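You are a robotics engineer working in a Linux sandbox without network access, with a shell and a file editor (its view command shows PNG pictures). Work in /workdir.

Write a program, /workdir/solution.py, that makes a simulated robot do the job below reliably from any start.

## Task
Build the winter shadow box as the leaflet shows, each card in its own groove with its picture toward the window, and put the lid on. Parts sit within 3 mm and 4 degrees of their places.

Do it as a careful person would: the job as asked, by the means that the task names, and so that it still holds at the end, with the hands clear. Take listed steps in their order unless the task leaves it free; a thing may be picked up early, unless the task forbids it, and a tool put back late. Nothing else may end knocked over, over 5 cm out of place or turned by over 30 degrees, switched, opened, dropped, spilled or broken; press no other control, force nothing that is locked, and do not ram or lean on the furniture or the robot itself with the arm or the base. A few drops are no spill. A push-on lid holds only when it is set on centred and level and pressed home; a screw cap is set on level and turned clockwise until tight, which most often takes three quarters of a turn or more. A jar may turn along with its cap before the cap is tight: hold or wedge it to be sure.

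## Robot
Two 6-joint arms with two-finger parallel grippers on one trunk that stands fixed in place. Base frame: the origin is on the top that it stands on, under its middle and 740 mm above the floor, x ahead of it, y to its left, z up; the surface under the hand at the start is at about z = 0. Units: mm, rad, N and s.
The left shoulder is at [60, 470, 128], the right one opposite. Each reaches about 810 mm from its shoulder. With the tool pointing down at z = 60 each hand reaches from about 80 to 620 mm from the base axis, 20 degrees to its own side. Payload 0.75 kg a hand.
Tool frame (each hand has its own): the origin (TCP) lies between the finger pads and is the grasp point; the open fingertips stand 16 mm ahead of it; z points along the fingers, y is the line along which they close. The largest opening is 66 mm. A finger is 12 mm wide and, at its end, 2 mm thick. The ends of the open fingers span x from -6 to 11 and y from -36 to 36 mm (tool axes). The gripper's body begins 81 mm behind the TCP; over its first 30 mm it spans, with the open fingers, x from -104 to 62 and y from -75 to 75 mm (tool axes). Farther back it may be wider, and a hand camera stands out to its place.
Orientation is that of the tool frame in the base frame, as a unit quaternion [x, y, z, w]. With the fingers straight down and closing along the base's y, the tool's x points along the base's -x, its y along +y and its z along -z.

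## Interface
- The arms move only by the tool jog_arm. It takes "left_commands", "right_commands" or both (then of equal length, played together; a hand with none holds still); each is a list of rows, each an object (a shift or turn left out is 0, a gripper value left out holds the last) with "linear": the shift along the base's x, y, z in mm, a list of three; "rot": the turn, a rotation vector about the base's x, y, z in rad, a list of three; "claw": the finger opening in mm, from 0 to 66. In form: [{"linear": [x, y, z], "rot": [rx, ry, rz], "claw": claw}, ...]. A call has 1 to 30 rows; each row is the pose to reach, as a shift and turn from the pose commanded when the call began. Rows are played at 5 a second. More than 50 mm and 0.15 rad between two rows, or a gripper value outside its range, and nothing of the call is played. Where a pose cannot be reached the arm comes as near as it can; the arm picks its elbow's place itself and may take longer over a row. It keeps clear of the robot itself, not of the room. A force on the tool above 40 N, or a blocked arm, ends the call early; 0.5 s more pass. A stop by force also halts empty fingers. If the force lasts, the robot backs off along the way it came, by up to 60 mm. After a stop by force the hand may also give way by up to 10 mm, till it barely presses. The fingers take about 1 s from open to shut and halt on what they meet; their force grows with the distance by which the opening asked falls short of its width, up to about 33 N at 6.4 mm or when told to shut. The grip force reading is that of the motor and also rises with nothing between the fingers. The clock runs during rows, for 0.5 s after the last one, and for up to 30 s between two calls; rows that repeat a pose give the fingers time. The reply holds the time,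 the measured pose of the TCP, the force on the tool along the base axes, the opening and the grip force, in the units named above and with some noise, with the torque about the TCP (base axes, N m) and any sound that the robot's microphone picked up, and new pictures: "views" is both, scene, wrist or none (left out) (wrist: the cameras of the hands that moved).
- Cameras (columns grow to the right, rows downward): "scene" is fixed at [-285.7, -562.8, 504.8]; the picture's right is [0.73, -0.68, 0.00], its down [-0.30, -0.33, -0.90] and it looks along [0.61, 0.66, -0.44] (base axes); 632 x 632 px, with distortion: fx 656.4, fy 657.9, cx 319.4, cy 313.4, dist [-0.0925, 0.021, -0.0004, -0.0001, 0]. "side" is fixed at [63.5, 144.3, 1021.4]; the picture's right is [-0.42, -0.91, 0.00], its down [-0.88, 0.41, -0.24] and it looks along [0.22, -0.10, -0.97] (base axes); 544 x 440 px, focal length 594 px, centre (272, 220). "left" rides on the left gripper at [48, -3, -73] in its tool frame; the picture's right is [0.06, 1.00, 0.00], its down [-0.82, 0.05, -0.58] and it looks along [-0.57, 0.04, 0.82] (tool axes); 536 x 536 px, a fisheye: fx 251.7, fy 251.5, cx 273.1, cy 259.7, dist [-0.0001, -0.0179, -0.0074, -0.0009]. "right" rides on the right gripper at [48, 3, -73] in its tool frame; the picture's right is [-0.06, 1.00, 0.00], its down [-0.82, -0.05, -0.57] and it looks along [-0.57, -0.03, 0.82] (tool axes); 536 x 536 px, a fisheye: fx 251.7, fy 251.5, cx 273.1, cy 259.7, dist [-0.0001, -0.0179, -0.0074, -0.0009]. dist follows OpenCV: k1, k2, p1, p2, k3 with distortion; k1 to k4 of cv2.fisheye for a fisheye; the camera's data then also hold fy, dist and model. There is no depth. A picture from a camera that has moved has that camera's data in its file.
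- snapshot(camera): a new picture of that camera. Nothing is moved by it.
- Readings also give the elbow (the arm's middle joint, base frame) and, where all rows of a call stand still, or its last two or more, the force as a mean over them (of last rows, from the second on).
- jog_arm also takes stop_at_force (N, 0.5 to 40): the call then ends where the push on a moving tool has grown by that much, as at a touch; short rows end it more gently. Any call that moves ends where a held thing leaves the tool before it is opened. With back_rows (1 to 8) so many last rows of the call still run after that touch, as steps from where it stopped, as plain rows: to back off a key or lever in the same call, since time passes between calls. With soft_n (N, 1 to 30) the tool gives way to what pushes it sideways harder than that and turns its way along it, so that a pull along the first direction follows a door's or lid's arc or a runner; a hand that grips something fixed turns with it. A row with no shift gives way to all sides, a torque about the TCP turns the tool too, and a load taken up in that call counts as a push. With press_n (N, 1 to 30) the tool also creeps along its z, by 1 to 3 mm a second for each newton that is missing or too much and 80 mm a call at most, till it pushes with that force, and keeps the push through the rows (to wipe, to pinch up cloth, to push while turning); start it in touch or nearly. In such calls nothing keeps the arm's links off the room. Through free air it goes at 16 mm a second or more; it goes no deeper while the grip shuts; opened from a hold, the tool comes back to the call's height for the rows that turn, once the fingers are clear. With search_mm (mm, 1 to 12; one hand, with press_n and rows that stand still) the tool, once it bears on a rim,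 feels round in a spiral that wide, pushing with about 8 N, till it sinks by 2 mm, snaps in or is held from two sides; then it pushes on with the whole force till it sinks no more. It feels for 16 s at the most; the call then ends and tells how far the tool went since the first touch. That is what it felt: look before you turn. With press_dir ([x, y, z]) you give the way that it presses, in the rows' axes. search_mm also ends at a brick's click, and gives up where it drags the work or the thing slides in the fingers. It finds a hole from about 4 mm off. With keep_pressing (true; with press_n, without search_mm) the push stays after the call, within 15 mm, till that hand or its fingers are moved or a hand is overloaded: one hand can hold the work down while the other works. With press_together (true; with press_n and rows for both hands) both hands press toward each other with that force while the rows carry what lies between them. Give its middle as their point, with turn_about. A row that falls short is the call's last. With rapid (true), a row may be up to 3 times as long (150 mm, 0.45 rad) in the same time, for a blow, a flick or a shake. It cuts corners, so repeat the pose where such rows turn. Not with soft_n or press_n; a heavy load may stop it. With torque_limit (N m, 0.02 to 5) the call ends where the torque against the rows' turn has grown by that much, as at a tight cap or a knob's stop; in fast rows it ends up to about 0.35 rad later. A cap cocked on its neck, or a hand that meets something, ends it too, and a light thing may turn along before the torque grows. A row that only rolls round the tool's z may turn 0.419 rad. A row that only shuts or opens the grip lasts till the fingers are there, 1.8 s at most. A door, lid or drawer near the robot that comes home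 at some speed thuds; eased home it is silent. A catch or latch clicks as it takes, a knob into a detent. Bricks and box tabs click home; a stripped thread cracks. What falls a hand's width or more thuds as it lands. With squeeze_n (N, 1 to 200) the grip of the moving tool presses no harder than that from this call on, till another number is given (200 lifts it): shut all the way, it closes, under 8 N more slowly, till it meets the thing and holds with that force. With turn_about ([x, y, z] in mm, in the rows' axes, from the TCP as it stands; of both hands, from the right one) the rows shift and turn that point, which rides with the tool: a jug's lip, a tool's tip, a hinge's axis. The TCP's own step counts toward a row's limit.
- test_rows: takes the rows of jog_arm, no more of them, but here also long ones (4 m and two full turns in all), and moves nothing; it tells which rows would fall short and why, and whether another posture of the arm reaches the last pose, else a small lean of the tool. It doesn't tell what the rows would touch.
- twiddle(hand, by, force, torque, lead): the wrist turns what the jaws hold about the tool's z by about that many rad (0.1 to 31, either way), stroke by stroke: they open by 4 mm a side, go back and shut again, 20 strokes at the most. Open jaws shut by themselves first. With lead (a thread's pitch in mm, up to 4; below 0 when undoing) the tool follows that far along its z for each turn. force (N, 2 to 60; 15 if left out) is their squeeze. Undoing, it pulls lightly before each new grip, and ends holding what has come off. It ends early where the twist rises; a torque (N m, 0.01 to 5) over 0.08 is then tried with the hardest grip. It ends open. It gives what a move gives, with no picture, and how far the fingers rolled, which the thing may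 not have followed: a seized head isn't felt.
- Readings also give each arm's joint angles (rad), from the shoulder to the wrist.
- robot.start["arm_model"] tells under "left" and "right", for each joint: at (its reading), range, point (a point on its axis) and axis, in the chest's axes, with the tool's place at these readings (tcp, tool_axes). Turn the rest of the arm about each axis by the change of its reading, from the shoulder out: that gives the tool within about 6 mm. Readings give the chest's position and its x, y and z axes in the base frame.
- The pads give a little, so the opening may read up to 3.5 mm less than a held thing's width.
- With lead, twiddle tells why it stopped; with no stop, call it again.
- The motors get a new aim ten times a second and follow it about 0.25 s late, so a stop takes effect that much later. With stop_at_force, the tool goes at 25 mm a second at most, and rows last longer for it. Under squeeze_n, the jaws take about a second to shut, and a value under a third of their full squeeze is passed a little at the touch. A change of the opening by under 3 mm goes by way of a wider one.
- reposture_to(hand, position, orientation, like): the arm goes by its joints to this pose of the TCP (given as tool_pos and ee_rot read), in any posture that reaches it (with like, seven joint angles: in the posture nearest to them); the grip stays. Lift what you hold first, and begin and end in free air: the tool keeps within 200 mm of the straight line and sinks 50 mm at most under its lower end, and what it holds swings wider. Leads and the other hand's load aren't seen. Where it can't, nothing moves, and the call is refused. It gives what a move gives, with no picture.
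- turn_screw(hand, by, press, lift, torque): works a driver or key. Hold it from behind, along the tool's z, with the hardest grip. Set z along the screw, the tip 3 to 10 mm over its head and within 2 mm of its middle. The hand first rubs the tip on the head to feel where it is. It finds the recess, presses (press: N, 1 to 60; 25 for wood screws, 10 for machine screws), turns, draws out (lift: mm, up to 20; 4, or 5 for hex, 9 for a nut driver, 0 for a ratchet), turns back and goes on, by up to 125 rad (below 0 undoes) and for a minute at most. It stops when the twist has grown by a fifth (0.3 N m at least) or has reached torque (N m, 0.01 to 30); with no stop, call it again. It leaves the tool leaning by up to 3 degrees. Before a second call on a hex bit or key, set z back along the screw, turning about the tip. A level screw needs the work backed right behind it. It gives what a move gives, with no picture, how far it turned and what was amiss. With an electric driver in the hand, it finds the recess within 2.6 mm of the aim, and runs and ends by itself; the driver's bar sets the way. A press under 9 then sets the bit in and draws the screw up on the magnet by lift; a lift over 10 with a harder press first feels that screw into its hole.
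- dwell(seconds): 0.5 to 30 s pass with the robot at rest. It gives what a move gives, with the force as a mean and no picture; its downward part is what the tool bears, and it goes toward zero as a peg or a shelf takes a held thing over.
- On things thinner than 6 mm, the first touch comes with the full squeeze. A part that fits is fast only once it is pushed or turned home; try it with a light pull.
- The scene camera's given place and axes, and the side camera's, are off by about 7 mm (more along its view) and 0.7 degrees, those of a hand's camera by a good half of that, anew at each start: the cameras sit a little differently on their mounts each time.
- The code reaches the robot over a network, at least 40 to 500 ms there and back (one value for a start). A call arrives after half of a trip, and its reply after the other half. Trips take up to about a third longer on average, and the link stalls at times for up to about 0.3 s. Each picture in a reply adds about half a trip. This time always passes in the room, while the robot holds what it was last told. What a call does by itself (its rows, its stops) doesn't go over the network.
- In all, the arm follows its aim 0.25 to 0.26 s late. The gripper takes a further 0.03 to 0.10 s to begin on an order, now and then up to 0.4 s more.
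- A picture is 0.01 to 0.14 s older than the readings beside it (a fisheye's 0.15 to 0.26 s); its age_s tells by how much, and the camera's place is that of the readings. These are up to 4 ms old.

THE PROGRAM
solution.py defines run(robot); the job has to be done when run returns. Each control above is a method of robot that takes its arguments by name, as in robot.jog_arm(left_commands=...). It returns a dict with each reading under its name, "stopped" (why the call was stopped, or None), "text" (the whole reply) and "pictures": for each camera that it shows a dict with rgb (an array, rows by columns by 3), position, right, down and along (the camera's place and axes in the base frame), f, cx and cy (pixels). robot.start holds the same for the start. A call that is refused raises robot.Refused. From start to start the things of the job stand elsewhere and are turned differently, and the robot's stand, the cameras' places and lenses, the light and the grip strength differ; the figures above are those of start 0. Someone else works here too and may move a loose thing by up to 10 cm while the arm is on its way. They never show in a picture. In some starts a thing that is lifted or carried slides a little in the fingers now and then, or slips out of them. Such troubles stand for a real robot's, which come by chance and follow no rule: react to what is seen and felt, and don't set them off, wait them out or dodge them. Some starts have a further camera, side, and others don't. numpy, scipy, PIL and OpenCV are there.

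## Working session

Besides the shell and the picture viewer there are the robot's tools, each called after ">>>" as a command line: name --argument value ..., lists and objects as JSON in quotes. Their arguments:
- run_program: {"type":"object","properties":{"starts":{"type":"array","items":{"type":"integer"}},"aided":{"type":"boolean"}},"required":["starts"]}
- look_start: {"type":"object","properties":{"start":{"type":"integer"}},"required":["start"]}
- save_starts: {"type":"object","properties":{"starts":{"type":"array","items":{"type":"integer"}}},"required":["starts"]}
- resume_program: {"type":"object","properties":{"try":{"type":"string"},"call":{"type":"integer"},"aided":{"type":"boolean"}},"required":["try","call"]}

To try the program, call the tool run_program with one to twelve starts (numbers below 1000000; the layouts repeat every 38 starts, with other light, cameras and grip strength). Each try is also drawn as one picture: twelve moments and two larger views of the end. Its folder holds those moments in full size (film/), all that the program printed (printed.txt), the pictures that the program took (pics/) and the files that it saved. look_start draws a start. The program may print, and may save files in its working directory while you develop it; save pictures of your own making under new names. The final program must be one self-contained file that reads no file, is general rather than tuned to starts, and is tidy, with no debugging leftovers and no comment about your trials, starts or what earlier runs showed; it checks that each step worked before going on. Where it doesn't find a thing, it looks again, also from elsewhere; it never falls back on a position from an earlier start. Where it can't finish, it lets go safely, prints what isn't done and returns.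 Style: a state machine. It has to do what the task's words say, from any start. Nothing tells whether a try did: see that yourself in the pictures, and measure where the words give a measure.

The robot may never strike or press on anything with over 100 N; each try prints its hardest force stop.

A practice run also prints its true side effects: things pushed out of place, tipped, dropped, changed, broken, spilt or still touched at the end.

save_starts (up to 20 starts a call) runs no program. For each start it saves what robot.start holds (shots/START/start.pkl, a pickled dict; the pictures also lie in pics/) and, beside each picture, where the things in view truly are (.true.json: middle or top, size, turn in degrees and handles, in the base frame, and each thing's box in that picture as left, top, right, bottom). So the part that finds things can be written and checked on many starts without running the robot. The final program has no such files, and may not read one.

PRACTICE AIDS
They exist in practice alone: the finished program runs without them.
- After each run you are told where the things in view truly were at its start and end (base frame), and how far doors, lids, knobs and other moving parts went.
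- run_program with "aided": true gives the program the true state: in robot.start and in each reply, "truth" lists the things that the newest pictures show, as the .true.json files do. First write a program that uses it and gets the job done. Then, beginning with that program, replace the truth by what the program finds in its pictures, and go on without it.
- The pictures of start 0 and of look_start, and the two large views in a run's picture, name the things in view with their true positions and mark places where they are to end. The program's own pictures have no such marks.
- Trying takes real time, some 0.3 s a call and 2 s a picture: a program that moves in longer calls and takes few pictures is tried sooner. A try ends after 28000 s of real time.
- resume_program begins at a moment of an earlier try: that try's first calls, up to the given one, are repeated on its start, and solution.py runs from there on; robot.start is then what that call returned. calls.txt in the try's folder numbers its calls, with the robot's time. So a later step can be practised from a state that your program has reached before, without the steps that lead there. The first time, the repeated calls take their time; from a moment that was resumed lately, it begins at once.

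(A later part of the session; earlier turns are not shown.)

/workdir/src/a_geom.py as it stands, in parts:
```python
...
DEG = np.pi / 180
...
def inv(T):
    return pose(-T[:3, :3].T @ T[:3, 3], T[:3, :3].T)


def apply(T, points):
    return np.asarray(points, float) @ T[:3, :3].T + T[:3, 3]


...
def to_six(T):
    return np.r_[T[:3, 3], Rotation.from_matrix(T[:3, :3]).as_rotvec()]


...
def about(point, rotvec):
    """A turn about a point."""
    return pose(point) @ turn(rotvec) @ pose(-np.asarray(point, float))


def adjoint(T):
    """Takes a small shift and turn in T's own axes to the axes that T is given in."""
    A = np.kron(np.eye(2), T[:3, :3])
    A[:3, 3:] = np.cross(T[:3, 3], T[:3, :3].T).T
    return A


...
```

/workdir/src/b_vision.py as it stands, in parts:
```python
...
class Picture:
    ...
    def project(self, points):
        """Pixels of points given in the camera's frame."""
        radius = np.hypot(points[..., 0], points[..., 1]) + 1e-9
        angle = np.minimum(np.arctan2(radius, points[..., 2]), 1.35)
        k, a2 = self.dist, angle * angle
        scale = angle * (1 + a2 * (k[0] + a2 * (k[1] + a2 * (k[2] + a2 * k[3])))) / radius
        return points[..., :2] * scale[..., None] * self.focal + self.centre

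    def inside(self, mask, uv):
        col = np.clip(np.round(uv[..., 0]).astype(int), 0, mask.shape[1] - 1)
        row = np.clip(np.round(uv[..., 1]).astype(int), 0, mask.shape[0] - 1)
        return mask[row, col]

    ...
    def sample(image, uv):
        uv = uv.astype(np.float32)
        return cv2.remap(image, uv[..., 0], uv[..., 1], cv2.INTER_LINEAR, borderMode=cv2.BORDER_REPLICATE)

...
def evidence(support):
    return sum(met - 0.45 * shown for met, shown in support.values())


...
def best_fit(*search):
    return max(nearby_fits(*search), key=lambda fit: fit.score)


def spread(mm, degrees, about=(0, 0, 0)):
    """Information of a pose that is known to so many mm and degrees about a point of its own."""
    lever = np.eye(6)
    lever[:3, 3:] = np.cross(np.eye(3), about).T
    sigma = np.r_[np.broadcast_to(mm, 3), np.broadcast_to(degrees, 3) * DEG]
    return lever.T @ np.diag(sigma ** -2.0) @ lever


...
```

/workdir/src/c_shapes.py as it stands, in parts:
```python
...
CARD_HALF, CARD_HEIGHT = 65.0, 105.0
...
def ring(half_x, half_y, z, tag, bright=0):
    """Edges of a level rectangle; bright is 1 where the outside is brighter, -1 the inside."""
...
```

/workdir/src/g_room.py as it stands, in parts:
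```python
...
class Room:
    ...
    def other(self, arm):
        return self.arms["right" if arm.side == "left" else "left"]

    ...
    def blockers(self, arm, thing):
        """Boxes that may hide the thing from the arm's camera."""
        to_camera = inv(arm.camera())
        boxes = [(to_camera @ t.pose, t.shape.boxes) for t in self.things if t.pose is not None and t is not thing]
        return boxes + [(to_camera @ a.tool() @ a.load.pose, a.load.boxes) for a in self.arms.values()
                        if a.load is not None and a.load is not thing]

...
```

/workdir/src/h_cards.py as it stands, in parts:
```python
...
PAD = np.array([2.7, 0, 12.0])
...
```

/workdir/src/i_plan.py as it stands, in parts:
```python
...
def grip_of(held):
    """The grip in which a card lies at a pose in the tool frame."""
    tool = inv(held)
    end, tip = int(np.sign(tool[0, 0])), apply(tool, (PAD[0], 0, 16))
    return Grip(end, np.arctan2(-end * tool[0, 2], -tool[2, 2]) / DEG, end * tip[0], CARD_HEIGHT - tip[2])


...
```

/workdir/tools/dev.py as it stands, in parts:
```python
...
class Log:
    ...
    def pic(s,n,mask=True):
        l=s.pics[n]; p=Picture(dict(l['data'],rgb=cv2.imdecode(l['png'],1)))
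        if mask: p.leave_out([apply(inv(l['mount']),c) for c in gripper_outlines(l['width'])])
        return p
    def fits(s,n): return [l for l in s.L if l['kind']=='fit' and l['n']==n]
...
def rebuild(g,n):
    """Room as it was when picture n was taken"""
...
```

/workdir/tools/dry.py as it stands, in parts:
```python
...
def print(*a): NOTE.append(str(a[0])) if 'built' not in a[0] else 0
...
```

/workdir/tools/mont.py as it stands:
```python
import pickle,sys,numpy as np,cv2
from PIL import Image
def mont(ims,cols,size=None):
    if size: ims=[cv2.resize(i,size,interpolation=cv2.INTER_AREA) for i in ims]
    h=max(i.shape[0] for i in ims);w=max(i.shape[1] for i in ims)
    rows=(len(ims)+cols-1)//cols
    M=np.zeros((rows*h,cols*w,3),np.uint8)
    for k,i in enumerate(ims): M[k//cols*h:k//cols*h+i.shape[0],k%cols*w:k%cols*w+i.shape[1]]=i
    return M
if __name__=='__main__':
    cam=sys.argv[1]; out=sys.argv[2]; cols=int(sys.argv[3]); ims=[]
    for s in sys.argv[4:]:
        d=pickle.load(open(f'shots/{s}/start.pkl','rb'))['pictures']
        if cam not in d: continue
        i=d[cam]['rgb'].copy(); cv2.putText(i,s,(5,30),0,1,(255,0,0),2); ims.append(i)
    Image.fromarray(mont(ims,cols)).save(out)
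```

```bash
cd /workdir/tools && cat > l2.py <<'EOF'
"""collect logged card views"""
from dev import *
import os
out=[]
for d in sorted(glob.glob('/workdir/runs/02[3-9]_*/log.pkl')):
    run=d.split('/')[3]
    if run in('029_start80',): continue
    g=Log(run)
    for l in g.L:
        if l['kind']=='fit' and l['name']=='load' and len(l['shape']['boxes'])==1:
            p=g.pics[l['n']]; out.append((run,l['n'],round(l['fit'][2],2),p['width']>50,len([f for f in g.fits(l['n']) if f['name']=='case' and f['pose'] is not None])))
pickle.dump(out,open('/workdir/v/views.pkl','wb'))
for ins in (True,False):
    s=np.sort([o[2] for o in out if o[3]==ins]); print('inspect' if ins else 'handover',len(s),s[:25],np.median(s))
print([o for o in out if o[2]<0.56])
EOF
python3 l2.py
```

```text
inspect 107 [0.48 0.51 0.53 0.53 0.54 0.55 0.56 0.59 0.59 0.59 0.6  0.61 0.63 0.65 0.65 0.65 0.66 0.66 0.66 0.66 0.67 0.67 0.67 0.67 0.67] 0.75
handover 34 [0.59 0.59 0.59 0.6  0.61 0.62 0.62 0.64 0.64 0.65 0.65 0.66 0.66 0.67 0.68 0.69 0.69 0.69 0.7  0.7  0.71 0.71 0.72 0.72 0.72] 0.69
[('023_start41', 20, np.float64(0.48), True, 1), ('023_start41', 21, np.float64(0.51), True, 1), ('023_start41', 33, np.float64(0.54), True, 1), ('023_start42', 62, np.float64(0.55), True, 1), ('023_start48', 73, np.float64(0.53), True, 1), ('024_start55', 58, np.float64(0.53), True, 1)]
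```

```bash
cd /workdir/tools && cat > l3.py <<'EOF'
from dev import *
views=pickle.load(open('/workdir/v/views.pkl','rb'))[int(sys.argv[1])::2]
def band(pic,T,inset=4):
    pts=np.concatenate([np.linspace(e.a,e.b,26) for e in ring(CARD_HALF-inset,CARD_HEIGHT/2-inset,0,'')])
    side=np.sign(inv(T)[1,3])
    uv=pic.project(apply(T,np.c_[pts[:,0],np.full(len(pts),side),pts[:,1]+CARD_HEIGHT/2]))
    uv=uv[pic.inside(pic.free,uv)]
    if len(uv)<5: return [0,0,0,0]
    c=pic.sample(pic.log,uv[None])[0]; d=c-np.median(c,0)
    size=np.sqrt(0.35*d.mean(1)**2+3*d.var(1))
    return [len(uv)/len(pts)]+[(size<t).mean() for t in (0.05,0.08,0.12)]
out=[]; last=None
for run,n,sc,ins,_ in views:
    if run!=last: g=Log(run); last=run
    r,arm=rebuild(g,n); pic=g.pic(n); holder=r.other(arm); load=holder.load
    true=[f for f in g.fits(n) if f['name']=='load'][0]['fit'][0]
    lever=adjoint(load.pose); info=lever.T@spread(*load.play,about=PAD)@lever; bl=r.blockers(arm,load)
    hand=true@inv(load.pose); end=grip_of(load.pose).end
    res=[]
    for a in (0,-100,-84,-70,-56,-42,-28,-17,17,28,42,56,70,84,100):
        f=best_fit(pic,load.shape,hand@about(PAD,a*DEG*Y)@load.pose,np.zeros(0),info,bl)
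        d=to_six(inv(true)@f.pose)
        res.append([a,d[4]/DEG,f.score,evidence(f.support),*band(pic,f.pose)])
    out.append((run,n,ins,np.array(res)))
pickle.dump(out,open(f'/workdir/v/l3_{sys.argv[1]}.pkl','wb'))
EOF
export OMP_NUM_THREADS=1 OPENBLAS_NUM_THREADS=1; time (python3 l3.py 0 & python3 l3.py 1; wait); cat > l4.py <<'EOF'
import pickle,numpy as np
np.set_printoptions(suppress=True,precision=2,linewidth=220)
out=sum((pickle.load(open(f'/workdir/v/l3_{k}.pkl','rb')) for k in (0,1)),[])
for ins in (True,False):
    o=[x for x in out if x[2]==ins]
    T=np.array([x[3][0] for x in o]); W=[x[3][np.abs(x[3][:,1])>5] for x in o]
    for name,f in (('score',lambda a:a[...,2]),('evid',lambda a:a[...,3]),('seen',lambda a:a[...,4]),('b5',lambda a:a[...,5]),('b8',lambda a:a[...,6]),('b12',lambda a:a[...,7]),('score*b12',lambda a:a[...,2]*a[...,7]),('score*b8',lambda a:a[...,2]*a[...,6])):
        t=f(T); w=np.array([f(x).max() for x in W])
        print(ins,name,'true low',np.sort(t)[:8],'wrong high',np.sort(w)[-8:],'beaten',(w>t).sum())
EOF
python3 l4.py
```

```text
True score true low [0.49 0.51 0.53 0.53 0.54 0.55 0.57 0.59] wrong high [0.35 0.36 0.36 0.4  0.4  0.42 0.42 0.44] beaten 0
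True evid true low [12.55 16.39 26.07 26.77 27.58 29.3  31.17 36.77] wrong high [-16.78 -15.75 -15.05 -10.81  -7.76  -2.22  -0.92   2.17] beaten 0
True seen true low [0.93 0.94 0.94 0.96 0.96 0.97 0.97 0.97] wrong high [1. 1. 1. 1. 1. 1. 1. 1.] beaten 17
True b5 true low [0.34 0.38 0.38 0.38 0.4  0.41 0.42 0.43] wrong high [0.54 0.58 0.58 0.59 0.59 0.61 0.62 0.74] beaten 6
True b8 true low [0.62 0.63 0.63 0.64 0.65 0.66 0.66 0.7 ] wrong high [0.66 0.66 0.67 0.68 0.69 0.72 0.72 0.77] beaten 2
True b12 true low [0.73 0.79 0.88 0.89 0.9  0.9  0.91 0.91] wrong high [0.75 0.77 0.78 0.78 0.84 0.87 0.9  0.95] beaten 0
True score*b12 true low [0.4  0.47 0.49 0.5  0.5  0.5  0.52 0.54] wrong high [0.19 0.19 0.19 0.2  0.2  0.2  0.21 0.28] beaten 0
True score*b8 true low [0.31 0.36 0.36 0.37 0.38 0.38 0.44 0.46] wrong high [0.15 0.16 0.16 0.17 0.17 0.2  0.2  0.23] beaten 0
False score true low [0.58 0.59 0.59 0.6  0.62 0.62 0.62 0.64] wrong high [0.43 0.44 0.45 0.45 0.45 0.47 0.47 0.51] beaten 0
False evid true low [24.43 26.06 26.63 27.36 29.86 30.41 31.   32.5 ] wrong high [3.15 4.18 4.29 4.3  4.78 5.97 6.21 9.18] beaten 0
False seen true low [0.39 0.41 0.43 0.45 0.55 0.55 0.56 0.56] wrong high [1. 1. 1. 1. 1. 1. 1. 1.] beaten 30
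False b5 true low [0.37 0.47 0.47 0.5  0.51 0.56 0.58 0.61] wrong high [0.75 0.75 0.8  0.83 0.86 0.86 1.   1.  ] beaten 11
False b8 true low [0.56 0.62 0.63 0.68 0.68 0.71 0.73 0.73] wrong high [0.82 0.84 0.86 0.86 0.86 1.   1.   1.  ] beaten 9
False b12 true low [0.68 0.76 0.77 0.78 0.81 0.83 0.84 0.84] wrong high [0.86 0.86 0.86 0.9  1.   1.   1.   1.  ] beaten 5
False score*b12 true low [0.46 0.5  0.51 0.51 0.52 0.53 0.54 0.54] wrong high [0.26 0.26 0.27 0.27 0.27 0.29 0.29 0.32] beaten 0
False score*b8 true low [0.38 0.41 0.41 0.45 0.46 0.47 0.49 0.49] wrong high [0.25 0.25 0.26 0.26 0.27 0.27 0.29 0.3 ] beaten 0
real	0m57.152s
user	1m51.755s
sys	0m0.811s
```

```bash
cd /workdir && ls && wc -l src/*.py && cat src/j_job.py
```

```text
exp
pics
runs
shots
solution.py
src
src_old1
src_old2
src_old3
src_old4
src_old5
src_old6
start0
tools
v
   102 src/a_geom.py
   295 src/b_vision.py
   107 src/c_shapes.py
    81 src/d_chain.py
   140 src/e_belief.py
   188 src/f_arm.py
   315 src/g_room.py
   111 src/h_cards.py
   163 src/i_plan.py
   634 src/j_job.py
    65 src/z_dev.py
  2201 total


# ------------------------------------------------------------------ the job

SPOTS = [(280, 180), (280, 360), (280, 0), (170, 200), (400, 200), (170, 0), (400, 0), (170, 380), (400, 380)]
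ENTRY_TRIES = (0, 0, 0.9, -0.9, 1.7, -1.7)
AIM = np.array([0.8, 0.35, 1.3, 0.8, 0.5, 0.22])
LID_AIM = np.array([0.8, 0.8, 1.0, 0.5, 0.5, 0.4])
MAX_SETBACKS, MAX_INSPECTIONS = 8, 5
Errand = namedtuple("Errand", "arm base place")


class Job:
    """The state machine. A state does one step, checks it, and returns the next state."""

    def __init__(self, robot):
        self.room = Room(robot)
        self.left, self.right = self.room.arms.values()
        self.case, self.lid = self.room.case, self.room.lid
        self.faced, self.stock, self.linked = False, None, False
        self.placed, self.closed = 0, False
        self.taken, self.stray = False, None
        self.holds, self.setter, self.errand = [], None, None
        self.setbacks = self.inspections = self.misses = self.pushes = 0

    def run(self):
        state = self.wake
        while state != self.finish:
            try:
                print('==', state.__name__, self.placed) #D
                state = state()
            except Exception as trouble:
                if not isinstance(trouble, Trouble): print(traceback.format_exc()); shout('EXC', traceback.format_exc()[-200:]) #D
                self.note(trouble)
                state = self.finish if isinstance(trouble, Stuck) or self.setbacks > MAX_SETBACKS else self.recover
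        self.finish()

    def note(self, trouble):
        print(f"setback: {trouble}")
        self.setbacks += 1

    @property
    def card(self):
        return list(CARDS)[self.placed]

    def slot(self):
        """Where the card stands: in its slot, or as it was found after a fall."""
        rack, k = self.stock[self.card]
        return rack.pose @ (pose((0, SLOTS[k], SLOT_FLOOR)) if self.stray is None else self.stray)

    def seat(self):
        return self.case.pose @ pose((0, GROOVES[self.placed], FLOOR))

    def choose(self):
        """The state that fits what is known and what is held."""
        if any(thing.pose is None for thing in self.room.things):
            return self.find
        if not self.faced:
            return self.find_window
        if self.stock is None:
            return self.sort_cards
        if not self.linked:
            return self.link_arms
        if self.holds:
            return self.carry_card
        if self.setter is not None:
            return self.check_card
        if self.placed < len(CARDS):
            return self.find_card if self.taken else self.pick_card
        if self.lid not in self.room.things:
            return self.carry_lid
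        return self.check_lid if self.lid_on_case() else self.pick_lid

    def recover(self):
        for arm in (self.left, self.right):
            self.room.rise(arm)
            if not arm.in_step:
                arm.wake()
        return self.choose

    # ---- survey

    def wake(self):
        for arm in (self.left, self.right):
            arm.wake()
            self.room.calibrate_hand(arm)
        return self.choose

    def find(self):
        room = self.room
        for arm, things in ((self.left, [self.case, *room.racks]), (self.right, room.things), (self.left, room.things)):
            wanted = [thing for thing in things if thing.pose is None]
            if wanted and (arm.load is None or self.holds):
                out = 1 if arm is self.left else -1
                room.park(room.other(arm))
                last_seen = [thing.last[:2, 3] for thing in wanted if thing.last is not None]
                room.scan(arm, last_seen + [(x, out * y) for x, y in SPOTS], wanted)
        missing = [thing.name for thing in room.things if thing.pose is None]
        if missing:
            raise Trouble("cannot find the " + ", the ".join(missing))
        return self.choose

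    def find_window(self):
        """Looks at both long sides of the case to tell which has the window."""
        room, arm, votes = self.room, self.left, 0
        room.park(self.right)
        for side in (1, -1):
            yaw = yaw_of(self.case.pose)
            pic = room.view(arm, self.case, 200, [yaw, yaw + np.pi], aside=(0, 110 * side))
            fit = room.measure(arm, self.case, pic)
            turned = assess(pic, self.case.shape, fit.pose @ turn(np.pi * Z), fit.modes, room.blockers(arm, self.case))
            votes += evidence(fit.support) - evidence(turned)
        print('  votes', round(votes)) #D
        if abs(votes) < 15:
            raise Trouble("cannot tell the case's window from its back")
        if votes < 0:
            room.belief.turn_round(self.case)
        self.faced = True
        return self.choose

    def sort_cards(self):
        """Tells the cards apart by the colours of their fronts; their backs are grey."""
        room, arm, misfits = self.room, self.left, []
        room.park(self.right)
        for rack in room.racks:
            if np.sin(yaw_of(rack.pose)) > 0:
                room.belief.turn_round(rack)
            for _ in range(2):
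                yaw = yaw_of(rack.pose)
                pic = room.view(arm, rack, 170, [yaw, yaw + np.pi], aside=(0, -125))
                misfit = tone_misfits(pic, rack, room.measure(arm, rack, pic))
                if len(set(misfit.argmin(1))) > 2:
                    break
                room.belief.turn_round(rack)
            misfits.append(misfit)
        misfits = np.vstack(misfits)
        places, cards = linear_sum_assignment(misfits)
        print('  cards', cards, misfits[places, cards]) #D
        if misfits[places, cards].max() > 0.3:
            raise Trouble("cannot tell the cards apart")
        self.stock = {list(CARDS)[card]: (room.racks[place // 4], place % 4) for place, card in zip(places, cards)}
        return self.choose

    def link_arms(self):
        """Shows the right hand's camera what the left one has measured, so that the two arms agree."""
        room, arm = self.room, self.right
        room.park(self.left)
        for thing in (self.case, min(room.racks, key=lambda rack: rack.pose[1, 3])):
            goal = room.view_pose(arm, thing, 230)
            if goal is not None:
                room.travel(arm, goal)
                room.measure(arm, thing, arm.picture())
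        self.linked = True
        return self.choose

    # ---- cards

    def stocked(self, rack):
        """Which slots of a rack hold cards that have not been touched."""
        untouched = list(CARDS)[self.placed + (self.taken or self.stray is not None):]
        return [any(self.stock[card] == (rack, k) for card in untouched) for k in range(len(SLOTS))]

    def pick_card(self):
        room, plan = self.room, Planner(self.room)
        rack, k = self.stock[self.card]
        others = [(rack.pose, box) for box in rack.shape.boxes]
        holds = [h for h in plan.holds(TOP_GRIPS + SIDE_GRIPS) if plan.can_pick(h, self.slot())
                 and (self.stray is None or fingers_clear(self.slot() @ grip_pose(h.grip), others))]
        holds = plan.chain(holds, self.seat())
        print('  ', self.card, [(h.arm.side, *h.grip) for h in holds]) #D
        arm, grip = holds[0]
        G, look = grip_pose(grip), room.measure
        room.park(room.other(arm))
        if grip in SIDE_GRIPS:
            room.measure(arm, rack, room.view(arm, rack, 200))
            look = room.track
        room.travel(arm, self.slot() @ pose((grip.depth + HOVER) * Z) @ G, claw=18)
        look(arm, rack, arm.picture())
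        arm.go(self.slot() @ pose((grip.depth + 9) * Z) @ G)
        look(arm, rack, arm.picture())
        card = self.slot() @ pose((0, 0.5 * rack.modes[k], 0))
        arm.go(card @ G, pace=6)
        arm.settle(card, inv(G), (1.5, 2.5, 1.5, 1.2, 0.7, 0.7))
        arm.grip(0)
        print('  width', arm.width, arm.miss(card, inv(G))) #D
        if not holds_card(arm):
            arm.grip(18)
            self.taken = self.stray is not None
            raise Trouble(f"missed the {self.card} card")
        arm.load, self.holds, self.taken = Load("card", in_grip(inv(arm.tool()) @ card, inv(G))), holds, True
        arm.load.corner = 0.0 if self.stray is None else np.inf
        rack.shape = rack_shape(self.stocked(rack))
        arm.go(raised(arm.tool(), 20), pace=5, learn=False)
        dev_drop(self, arm, card) #D
        clear = plan.aloft(holds[0], raised(card, 140), 0.02)
        if clear is None:
            room.rise(arm)
        else:
            arm.go(clear)
        return self.carry_card

    def check_grip(self, arm):
        if not holds_card(arm):
            arm.load, self.holds = None, []
            raise Trouble(f"the {self.card} card slipped out")

    def find_card(self):
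        """Looks for a card that has slipped out. It can be taken again if it still stands in or on its rack."""
        room, (rack, k) = self.room, self.stock[self.card]
        arm, sights = room.viewer(rack, 200, self.left), []
        for x, y in ((0, -60), (0, 60), (50, 0), (-50, 0)):
            goal = room.view_pose(arm, rack, 210, aside=(x, SLOTS[k] + y))
            if goal is not None:
                room.travel(arm, goal, claw=66)
                pic = arm.picture()
                fit = room.measure(arm, rack, pic)
                pic.leave_out(rack.shape.strokes(fit.pose, fit.modes))
                sights.append((pic, fit.pose, room.blockers(arm, None)))
        score, self.stray = fallen_card(sights, self.stocked(rack), k)
        print('  stray', round(score, 2), to_six(self.stray) * [1, 1, 1, 57, 57, 57]) #D
        if score < POOR_FIT:
            raise Stuck(f"the {self.card} card does not stand where it can be taken again")
        self.taken = False
        return self.pick_card

    def carry_card(self):
        arm = self.holds[0].arm
        self.check_grip(arm)
        plan, self.setter = Planner(self.room), None
        if len(self.holds) == 1 and not plan.can_seat(self.holds[0], self.seat(), 0.03):
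            self.holds = plan.chain(self.holds, self.seat())
        if len(self.holds) > 1:
            return self.hand_over
        self.room.park(self.room.other(arm))
        self.room.travel(arm, plan.aloft(self.holds[0], raised(self.seat(), 130), 0.03))
        return self.approach_case

    def hand_over(self):
        room, plan = self.room, Planner(self.room)
        (giver, _), (taker, grip) = self.holds[:2]
        G, place = grip_pose(grip), plan.meeting(*self.holds[:2])
        if place is None:
            self.holds = self.holds[:1]
            raise Trouble("the hands cannot meet")
        room.park(taker)
        room.travel(giver, place @ inv(giver.load.pose))
        self.check_grip(giver)
        card = self.see_card(plan.side_views(self.holds[1], giver.tool() @ giver.load.pose), claw=20)
        if hands_apart(Hold(giver, grip_of(in_grip(inv(giver.tool()) @ card, giver.load.pose))), self.holds[1]) < 8:
            self.regard(card)
            return self.carry_card
        taker.go(card @ pose((grip.depth + 18) * Z) @ G)
        taker.go(card @ G, pace=6)
        taker.settle(card, inv(G), (1.2, 1.2, 1.2, 1, 0.6, 0.7))
        taker.grip(0)
        print('  width', taker.width, taker.miss(card, inv(G))) #D
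        if not holds_card(taker):
            taker.grip(20)
            taker.go(backed(taker.tool(), 40))
            raise Trouble("the second hand missed the card")
        taker.load = Load("card", in_grip(inv(taker.tool()) @ card, inv(G)))
        self.holds, giver.load = self.holds[1:], None
        giver.grip(16)
        giver.go(backed(giver.tool(), 40))
        return self.carry_card

    def see_card(self, views, claw):
        """The pose of the held card, as the free hand sees it from the first of the views that shows it well."""
        room, holder, fits = self.room, self.holds[0].arm, []
        arm = room.other(holder)
        for goal in views[:3]:
            room.travel(arm, goal, claw)
            pic = arm.picture()
            if len(self.holds) == 1:
                room.track(arm, self.case, pic)
            fits.append(room.load_seen(arm, pic, holder))
            if fits[-1].score > FAIR_FIT:
                break
        best = max(fits, key=lambda fit: fit.score, default=None)
        if best is None or best.score < WEAK_FIT:
            raise Trouble("cannot make out the card in the other hand")
        return best.pose

    def regard(self, card):
        """Takes in the pose at which the held card was seen, and where its far corner shows now."""
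        arm = self.holds[0].arm
        print('  in hand', to_six(inv(arm.load.pose @ pose(91 * Z)) @ inv(arm.tool()) @ card @ pose(91 * Z)) * [1, 1, 1, 57, 57, 57]) #D
        arm.load = Load("card", in_grip(inv(arm.tool()) @ card, arm.load.pose))
        self.holds = [Hold(arm, grip_of(arm.load.pose))]
        self.inspections += 1
        ends = far_corner(arm.picture(), inv(arm.mount) @ arm.load.pose, self.holds[0].grip.end)
        print('  grip', np.array(self.holds[0].grip), 'corner', ends) #D
        plain = ends is not None and ends[1] - ends[0] < 8 and abs(ends.mean()) < 12
        arm.load.corner = ends.mean() if plain and self.inspections < MAX_INSPECTIONS else None

    def slipped(self, pic, pixels):
        """Whether the held card's far corner has left its place in the picture by more than so many pixels."""
        arm, grip = self.holds[0]
        if arm.load.corner is None:
            return False
        ends = far_corner(pic, inv(arm.mount) @ arm.load.pose, grip.end)
        print('  corner', ends, arm.load.corner) #D
        return ends is None or not ends[0] - pixels <= arm.load.corner <= ends[1] + pixels

    def inspect_card(self):
        """The free hand looks at the card's face, to measure how it lies in the fingers."""
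        room, holder = self.room, self.holds[0].arm
        room.rise(holder)
        self.check_grip(holder)
        self.regard(self.see_card(room.face_views(room.other(holder), holder.tool() @ holder.load.pose), claw=66))
        room.rise(holder)
        return self.carry_card

    def entry(self, height, gap, dip):
        """The card dipped toward the camera's end, that far over its seat and with that gap to the wall there."""
        end = self.holds[0].grip.end
        gap += max(RIM - FLOOR - height, 0) * np.tan(dip * DEG)
        return dipped(self.seat() @ pose((end * (0.5 - gap), ENTRY_TRIES[self.misses], height)), end, dip)

    def watch(self, pixels):
        """Measures the case from the hand with the card; tells whether the card still lies as it did."""
        arm = self.holds[0].arm
        self.check_grip(arm)
        pic = arm.picture()
        self.room.measure(arm, self.case, pic)
        return not self.slipped(pic, pixels)

    def approach_case(self):
        """Brings one lower corner of the card just inside the rim, over its groove."""
        arm = self.holds[0].arm
        for place in ((118, 4, 4.5), (108.5, 3.5, 4.3)):
            if not self.watch(1):
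                return self.inspect_card
            arm.go(self.entry(*place) @ inv(arm.load.pose), pace=6)
        arm.settle(self.entry(108, 3, 4.3), arm.load.pose, (1.5, 1, 1.3, 1, 0.6, 0.5))
        return self.touch_wall

    def watch_corner(self):
        """Like watch; a corner that seems to be in the wall, or has pushed it, is taken to be just at it."""
        (arm, grip), before = self.holds[0], self.seat()
        if not self.watch(3):
            return False
        corner = (grip.end * CARD_HALF, 0, 0)
        pushed = grip.end * apply(inv(before) @ self.seat(), corner)[0] - CARD_HALF
        x, _, z = apply(inv(self.seat()) @ arm.tool() @ arm.load.pose, corner)
        beyond = grip.end * x + max(RIM - FLOOR - z, 0) * np.tan(4.3 * DEG) - WALL_IN[0]
        print('  beyond', round(beyond, 1), 'pushed', round(pushed, 1)) #D
        if beyond > (-5 if pushed > 1 else 0):
            arm.load.pose = arm.load.pose @ pose(-grip.end * beyond * X)
        return True

    def touch_wall(self):
        """Feels for the wall with that corner, which tells exactly where the corner is."""
        arm = self.holds[0].arm
        arm.go(self.entry(108, -2, 4.3) @ inv(arm.load.pose), pace=2.5, learn=False)
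        self.room.belief.loosen(self.case, 1.5, 0.7)
        return self.aim_card if self.watch_corner() else self.inspect_card

    def aim_card(self):
        """Lines the card up with both of its grooves."""
        arm = self.holds[0].arm
        for _ in range(3):
            aim = self.entry(108, 0.2, 4.3)
            print('  aim', arm.miss(aim, arm.load.pose)) #D
            if (np.abs(arm.miss(aim, arm.load.pose)) < 1.5 * AIM).all():
                break
            arm.settle(aim, arm.load.pose, AIM)
            if not self.watch_corner():
                return self.inspect_card
        return self.enter_card

    def descend(self, *places):
        """Lowers the card through the places; tells how far the hand stays above the last."""
        arm = self.holds[0].arm
        cards = [self.entry(*place) for place in places]
        arm.go(*(card @ inv(arm.load.pose) for card in cards), pace=4.5, learn=False)
        print('  lowered', places[-1][0], arm.miss(cards[-1], arm.load.pose), arm.force) #D
        return -arm.miss(cards[-1], arm.load.pose)[2]

    def enter_card(self):
        """Sets that corner against the wall and into the groove, and levels the card into the groove opposite."""
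        self.setter = self.holds[0]
        lag = self.descend((105, -1.2, 4.2), (100, -1.2, 3), (92, 0, 1.2))
        if lag > 6 or self.slipped(self.holds[0].arm.picture(), 5):
            return self.back_out
        return self.lower_card

    def back_out(self):
        self.room.rise(self.holds[0].arm)
        self.room.belief.loosen(self.case, 1, 0.5)
        self.misses = (self.misses + 1) % len(ENTRY_TRIES)
        if self.misses == 0:
            self.case.lost()
            raise Trouble(f"the {self.card} card does not go into its groove")
        return self.inspect_card

    def lower_card(self):
        """Runs the card down its grooves as far as the fingers have room, and lets it slide home."""
        arm = self.holds[0].arm
        tips = FLOOR + apply(inv(arm.load.pose), FINGER[1:3])[:, 2].min()
        by_wall = self.placed in (0, len(CARDS) - 1)
        release = max(5, (RIM + 0.5 if by_wall else RIM - 13.5) - tips)
        for place in ((70, 0.1, 0.6), (45, 0.3, 0.3), (release, 0.5, 0)):
            if self.descend(place) > 9:
                return self.back_out
        arm.grip(4)
        self.room.belief.loosen(self.case, 1, 0.5)
        arm.load, self.holds = None, []
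        arm.go(raised(arm.tool(), RIM + 20 - tips - release), pace=6)
        return self.check_card

    def check_card(self):
        """Looks along the card's top edge to see that it is down; pushes it down if that does not show."""
        arm, grip = self.setter
        self.case.shape = case_shape(self.placed + 1)
        self.room.park(self.room.other(arm))
        self.room.travel(arm, raised(self.seat(), 48) @ grip_pose(grip), claw=18)
        pic = arm.picture()
        self.room.measure(arm, self.case, pic)
        ends = far_corner(pic, inv(arm.camera()) @ self.seat(), grip.end)
        print('  seated', ends) #D
        high = ends is not None and ends[0] > 3
        if self.pushes < 2 and (high or ends is None and self.pushes == 0):
            return self.push_card
        if high:
            raise Stuck(f"the {self.card} card does not go down in its groove")
        self.placed, self.setter, self.taken, self.stray = self.placed + 1, None, False, None
        self.setbacks = self.inspections = self.misses = self.pushes = 0
        if self.placed == len(CARDS):
            for rack in self.room.racks:
                rack.size = RACK
        return self.choose

    def push_card(self):
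        arm, grip = self.setter
        touch = self.seat() @ grip_pose(grip._replace(depth=0))
        self.pushes += 1
        arm.grip(0)
        arm.settle(raised(touch, 25), np.eye(4), (2, 0.8, 2, 1, 1, 1))
        arm.go(raised(touch, -2), pace=3, learn=False)
        arm.go(raised(touch, 25), pace=6)
        return self.check_card

    # ---- lid

    def lid_seats(self):
        return [raised(self.case.pose, RIM - PLUG) @ turn(half * np.pi * Z) for half in (0, 1)]

    def lid_on_case(self):
        return self.lid.pose[2, 3] > RIM / 2

    def pick_lid(self):
        """Takes the lid by its knob: for the case, or else for an empty rack from where it can be taken anew."""
        room, plan, arms = self.room, Planner(self.room), [self.left, self.right]
        base, move = self.case, None if self.lid_on_case() else plan.lid_move(self.lid.pose, self.lid_seats(), arms)
        for rack in room.racks:
            if move is None:
                tops = [raised(rack.pose, RACK[2]) @ turn(k * np.pi / 2 * Z) for k in range(4)]
                tops = [top for top in tops if plan.lid_move(top, self.lid_seats(), arms)]
                base, move = rack, plan.lid_move(self.lid.pose, tops, arms)
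        if move is None:
            raise Trouble("no grip takes the lid to the case")
        arm, G, goal = move
        print('  lid', arm.side, round(np.arccos(min(1, -G[2, 2])) / DEG), base.name) #D
        self.errand = Errand(arm, base, inv(base.pose) @ goal)
        room.park(room.other(arm))
        room.travel(arm, self.lid_goal(45 if base is self.case else 110) @ G)
        room.measure(arm, base, arm.picture())
        room.travel(arm, raised(self.lid.pose, max(140 - self.lid.pose[2, 3], 45)) @ G, claw=44)
        room.measure(arm, self.lid, arm.picture())
        arm.go(raised(self.lid.pose, 30) @ G)
        room.measure(arm, self.lid, arm.picture())
        arm.go(self.lid.pose @ G, pace=6)
        arm.settle(self.lid.pose, inv(G), (1.2, 1.2, 1.5, 0.8, 0.8, 1.5))
        arm.grip(0)
        print('  width', arm.width) #D
        if not holds_knob(arm):
            arm.grip(44)
            raise Trouble("missed the lid's knob")
        held = inv(arm.tool()) @ self.lid.pose
        arm.load = Load("lid", pose(-apply(held, KNOB[1] * Z)[1] * Y) @ held)
        room.things.remove(self.lid)
        self.lid.floors = (0, RACK[2], RIM - PLUG / 2)
        arm.go(raised(arm.tool(), 15), pace=5, learn=False)
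        room.rise(arm)
        return self.carry_lid

    def lid_goal(self, height):
        return raised(self.errand.base.pose @ self.errand.place, height)

    def leave_lid(self):
        """Takes in that the lid is no longer in the hand."""
        arm = self.errand.arm
        self.room.put(self.lid, arm.tool() @ arm.load.pose)
        self.room.things.append(self.lid)
        arm.load = None

    def check_knob(self):
        if not holds_knob(self.errand.arm):
            self.leave_lid()
            raise self.lid.lost()

    def watch_lid(self):
        """Measures how the lid hangs in the fingers."""
        arm = self.errand.arm
        self.check_knob()
        fit = self.room.load_seen(arm, arm.picture(), arm)
        print('  lid in hand', to_six(inv(arm.tool() @ arm.load.pose) @ fit.pose) * [1, 1, 1, 57, 57, 57]) #D
        if fit.score > FAIR_FIT:
            arm.load.pose = inv(arm.tool()) @ fit.pose

    def carry_lid(self):
        arm, base, _ = self.errand
        self.check_knob()
        self.room.park(self.room.other(arm))
        self.room.travel(arm, self.lid_goal(40) @ inv(arm.load.pose))
        self.watch_lid()
        return self.seat_lid if base is self.case else self.lay_lid

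    def lay_lid(self):
        """Lays the lid down flat, away from the case."""
        arm = self.errand.arm
        arm.go(self.lid_goal(9) @ inv(arm.load.pose), pace=6)
        arm.go(self.lid_goal(-1) @ inv(arm.load.pose), pace=3, learn=False)
        self.release_lid()
        return self.choose

    def release_lid(self):
        arm = self.errand.arm
        arm.grip(44)
        self.leave_lid()
        arm.go(raised(arm.tool(), 35), pace=8)

    def seat_lid(self):
        """Dips one corner of the lid into the case, slides it against both walls there, and levels the lid."""
        arm = self.errand.arm

        def lid_at(corner, *place):
            return canted(self.lid_goal(0), corner, *place)

        corners = [c for c in grid((1, -1), (1, -1)) if arm.room(lid_at(c, 0, 0, 1) @ inv(arm.load.pose)) > 0.05]
        corner = corners[-self.setbacks % len(corners)] if corners else np.ones(2)
        arm.go(lid_at(corner, 16, 3, 1) @ inv(arm.load.pose), pace=8)
        self.watch_lid()
        arm.settle(lid_at(corner, 10, 3, 1), arm.load.pose, LID_AIM)
        print('  aim', corner, arm.miss(lid_at(corner, 10, 3, 1), arm.load.pose)) #D
        self.room.belief.loosen(self.case, 4, 2)
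        for places in (((2.8, 3, 1), (2.8, -4.5, 1)), ((1.5, -4.5, 0.5), (0, -3.5, 0), (-1, 0, 0))):
            arm.go(*(lid_at(corner, *place) @ inv(arm.load.pose) for place in places), pace=2, learn=False)
            print('  down', arm.miss(lid_at(corner, *places[-1]), arm.load.pose), arm.force) #D
        return self.press_lid

    def press_lid(self):
        """Presses the lid home, and lets go only if it bears at the height of its seat."""
        arm = self.errand.arm
        arm.go(self.lid_goal(-8) @ inv(arm.load.pose), pace=3, learn=False)
        self.watch_lid()
        heights = self.lid_heights(arm.tool() @ arm.load.pose)
        print('  pressed', heights, arm.force) #D
        if not -5.5 < heights.mean() < 3 or np.ptp(heights) > 12:
            self.errand = Errand(arm, self.lid, np.eye(4))
            raise Trouble("the lid does not go into the case")
        arm.go(self.lid_goal(0) @ inv(arm.load.pose), pace=3, learn=False)
        self.release_lid()
        return self.choose

    def lid_heights(self, lid):
        """How far the corners of the lid at this pose stand over their seats."""
        return apply(inv(self.case.pose) @ lid, grid((-1, 1), (-1, 1), [0]) * LID)[:, 2] - (RIM - PLUG)

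    def check_lid(self):
        """Looks down on the lid to see that none of its corners stands proud."""
        room = self.room
        arm = room.viewer(self.lid, 160, self.errand.arm)
        room.put(self.lid, self.lid.pose)
        room.measure(arm, self.lid, room.view(arm, self.lid, 160))
        print('  lid on case', self.lid_heights(self.lid.pose)) #D
        self.closed = self.lid_heights(self.lid.pose).max() < 3.5
        if not self.closed:
            self.note(Trouble("the lid is not home"))
        return self.finish if self.closed or self.setbacks > MAX_SETBACKS else self.pick_lid

    # ---- the end

    def resting_places(self):
        """Where what is held could be set down: a card in a free slot, the lid where it lay."""
        if not self.holds:
            return [self.lid.pose]
        return [rack.pose @ pose((0, SLOTS[k], SLOT_FLOOR)) @ turn(half * np.pi * Z)
                for rack in self.room.racks if rack.pose is not None
                for k, stocked in enumerate(self.stocked(rack)) if not stocked for half in (0, 1)]

    def set_down(self, arm):
        """Takes the arm's load over a resting place if it can, lowers it till it bears, and lets go."""
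        with suppress(Trouble):
            self.room.rise(arm)
            plan, G = Planner(self.room), inv(arm.load.pose)
            for place in self.resting_places():
                if plan.can(arm, place @ G, raised(place, 140) @ G):
                    self.room.travel(arm, raised(place, 140) @ G)
                    arm.go(raised(place, 18) @ G, pace=8)
                    arm.settle(raised(place, 16), arm.load.pose, AIM)
                    break
        with suppress(Trouble):
            goal = arm.tool()
            while gap(goal, arm.tool())[2] < 5 and apply(goal @ arm.load.pose, arm.load.outline)[:, 2].min() > -3:
                goal = raised(goal, -5)
                arm.go(goal, pace=3, learn=False)
        with suppress(Trouble):
            arm.load = None
            arm.grip(arm.width + 16)

    def finish(self):
        """Frees the hands, takes them clear, and tells what is not done."""
        for arm in (self.left, self.right):
            if arm.load is not None:
                self.set_down(arm)
            with suppress(Trouble):
                self.room.rise(arm)
                self.room.park(arm)
        undone = [f"the {card} card" for card in list(CARDS)[self.placed:]] + ["the lid"] * (not self.closed)
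        print("Not done: " + ", ".join(undone) if undone else "The shadow box is built and closed.")


def holds_card(arm):
    return 0.5 < arm.width < 3


def holds_knob(arm):
    return 17 < arm.width < 28


def run(robot):
    Job(robot).run()
```

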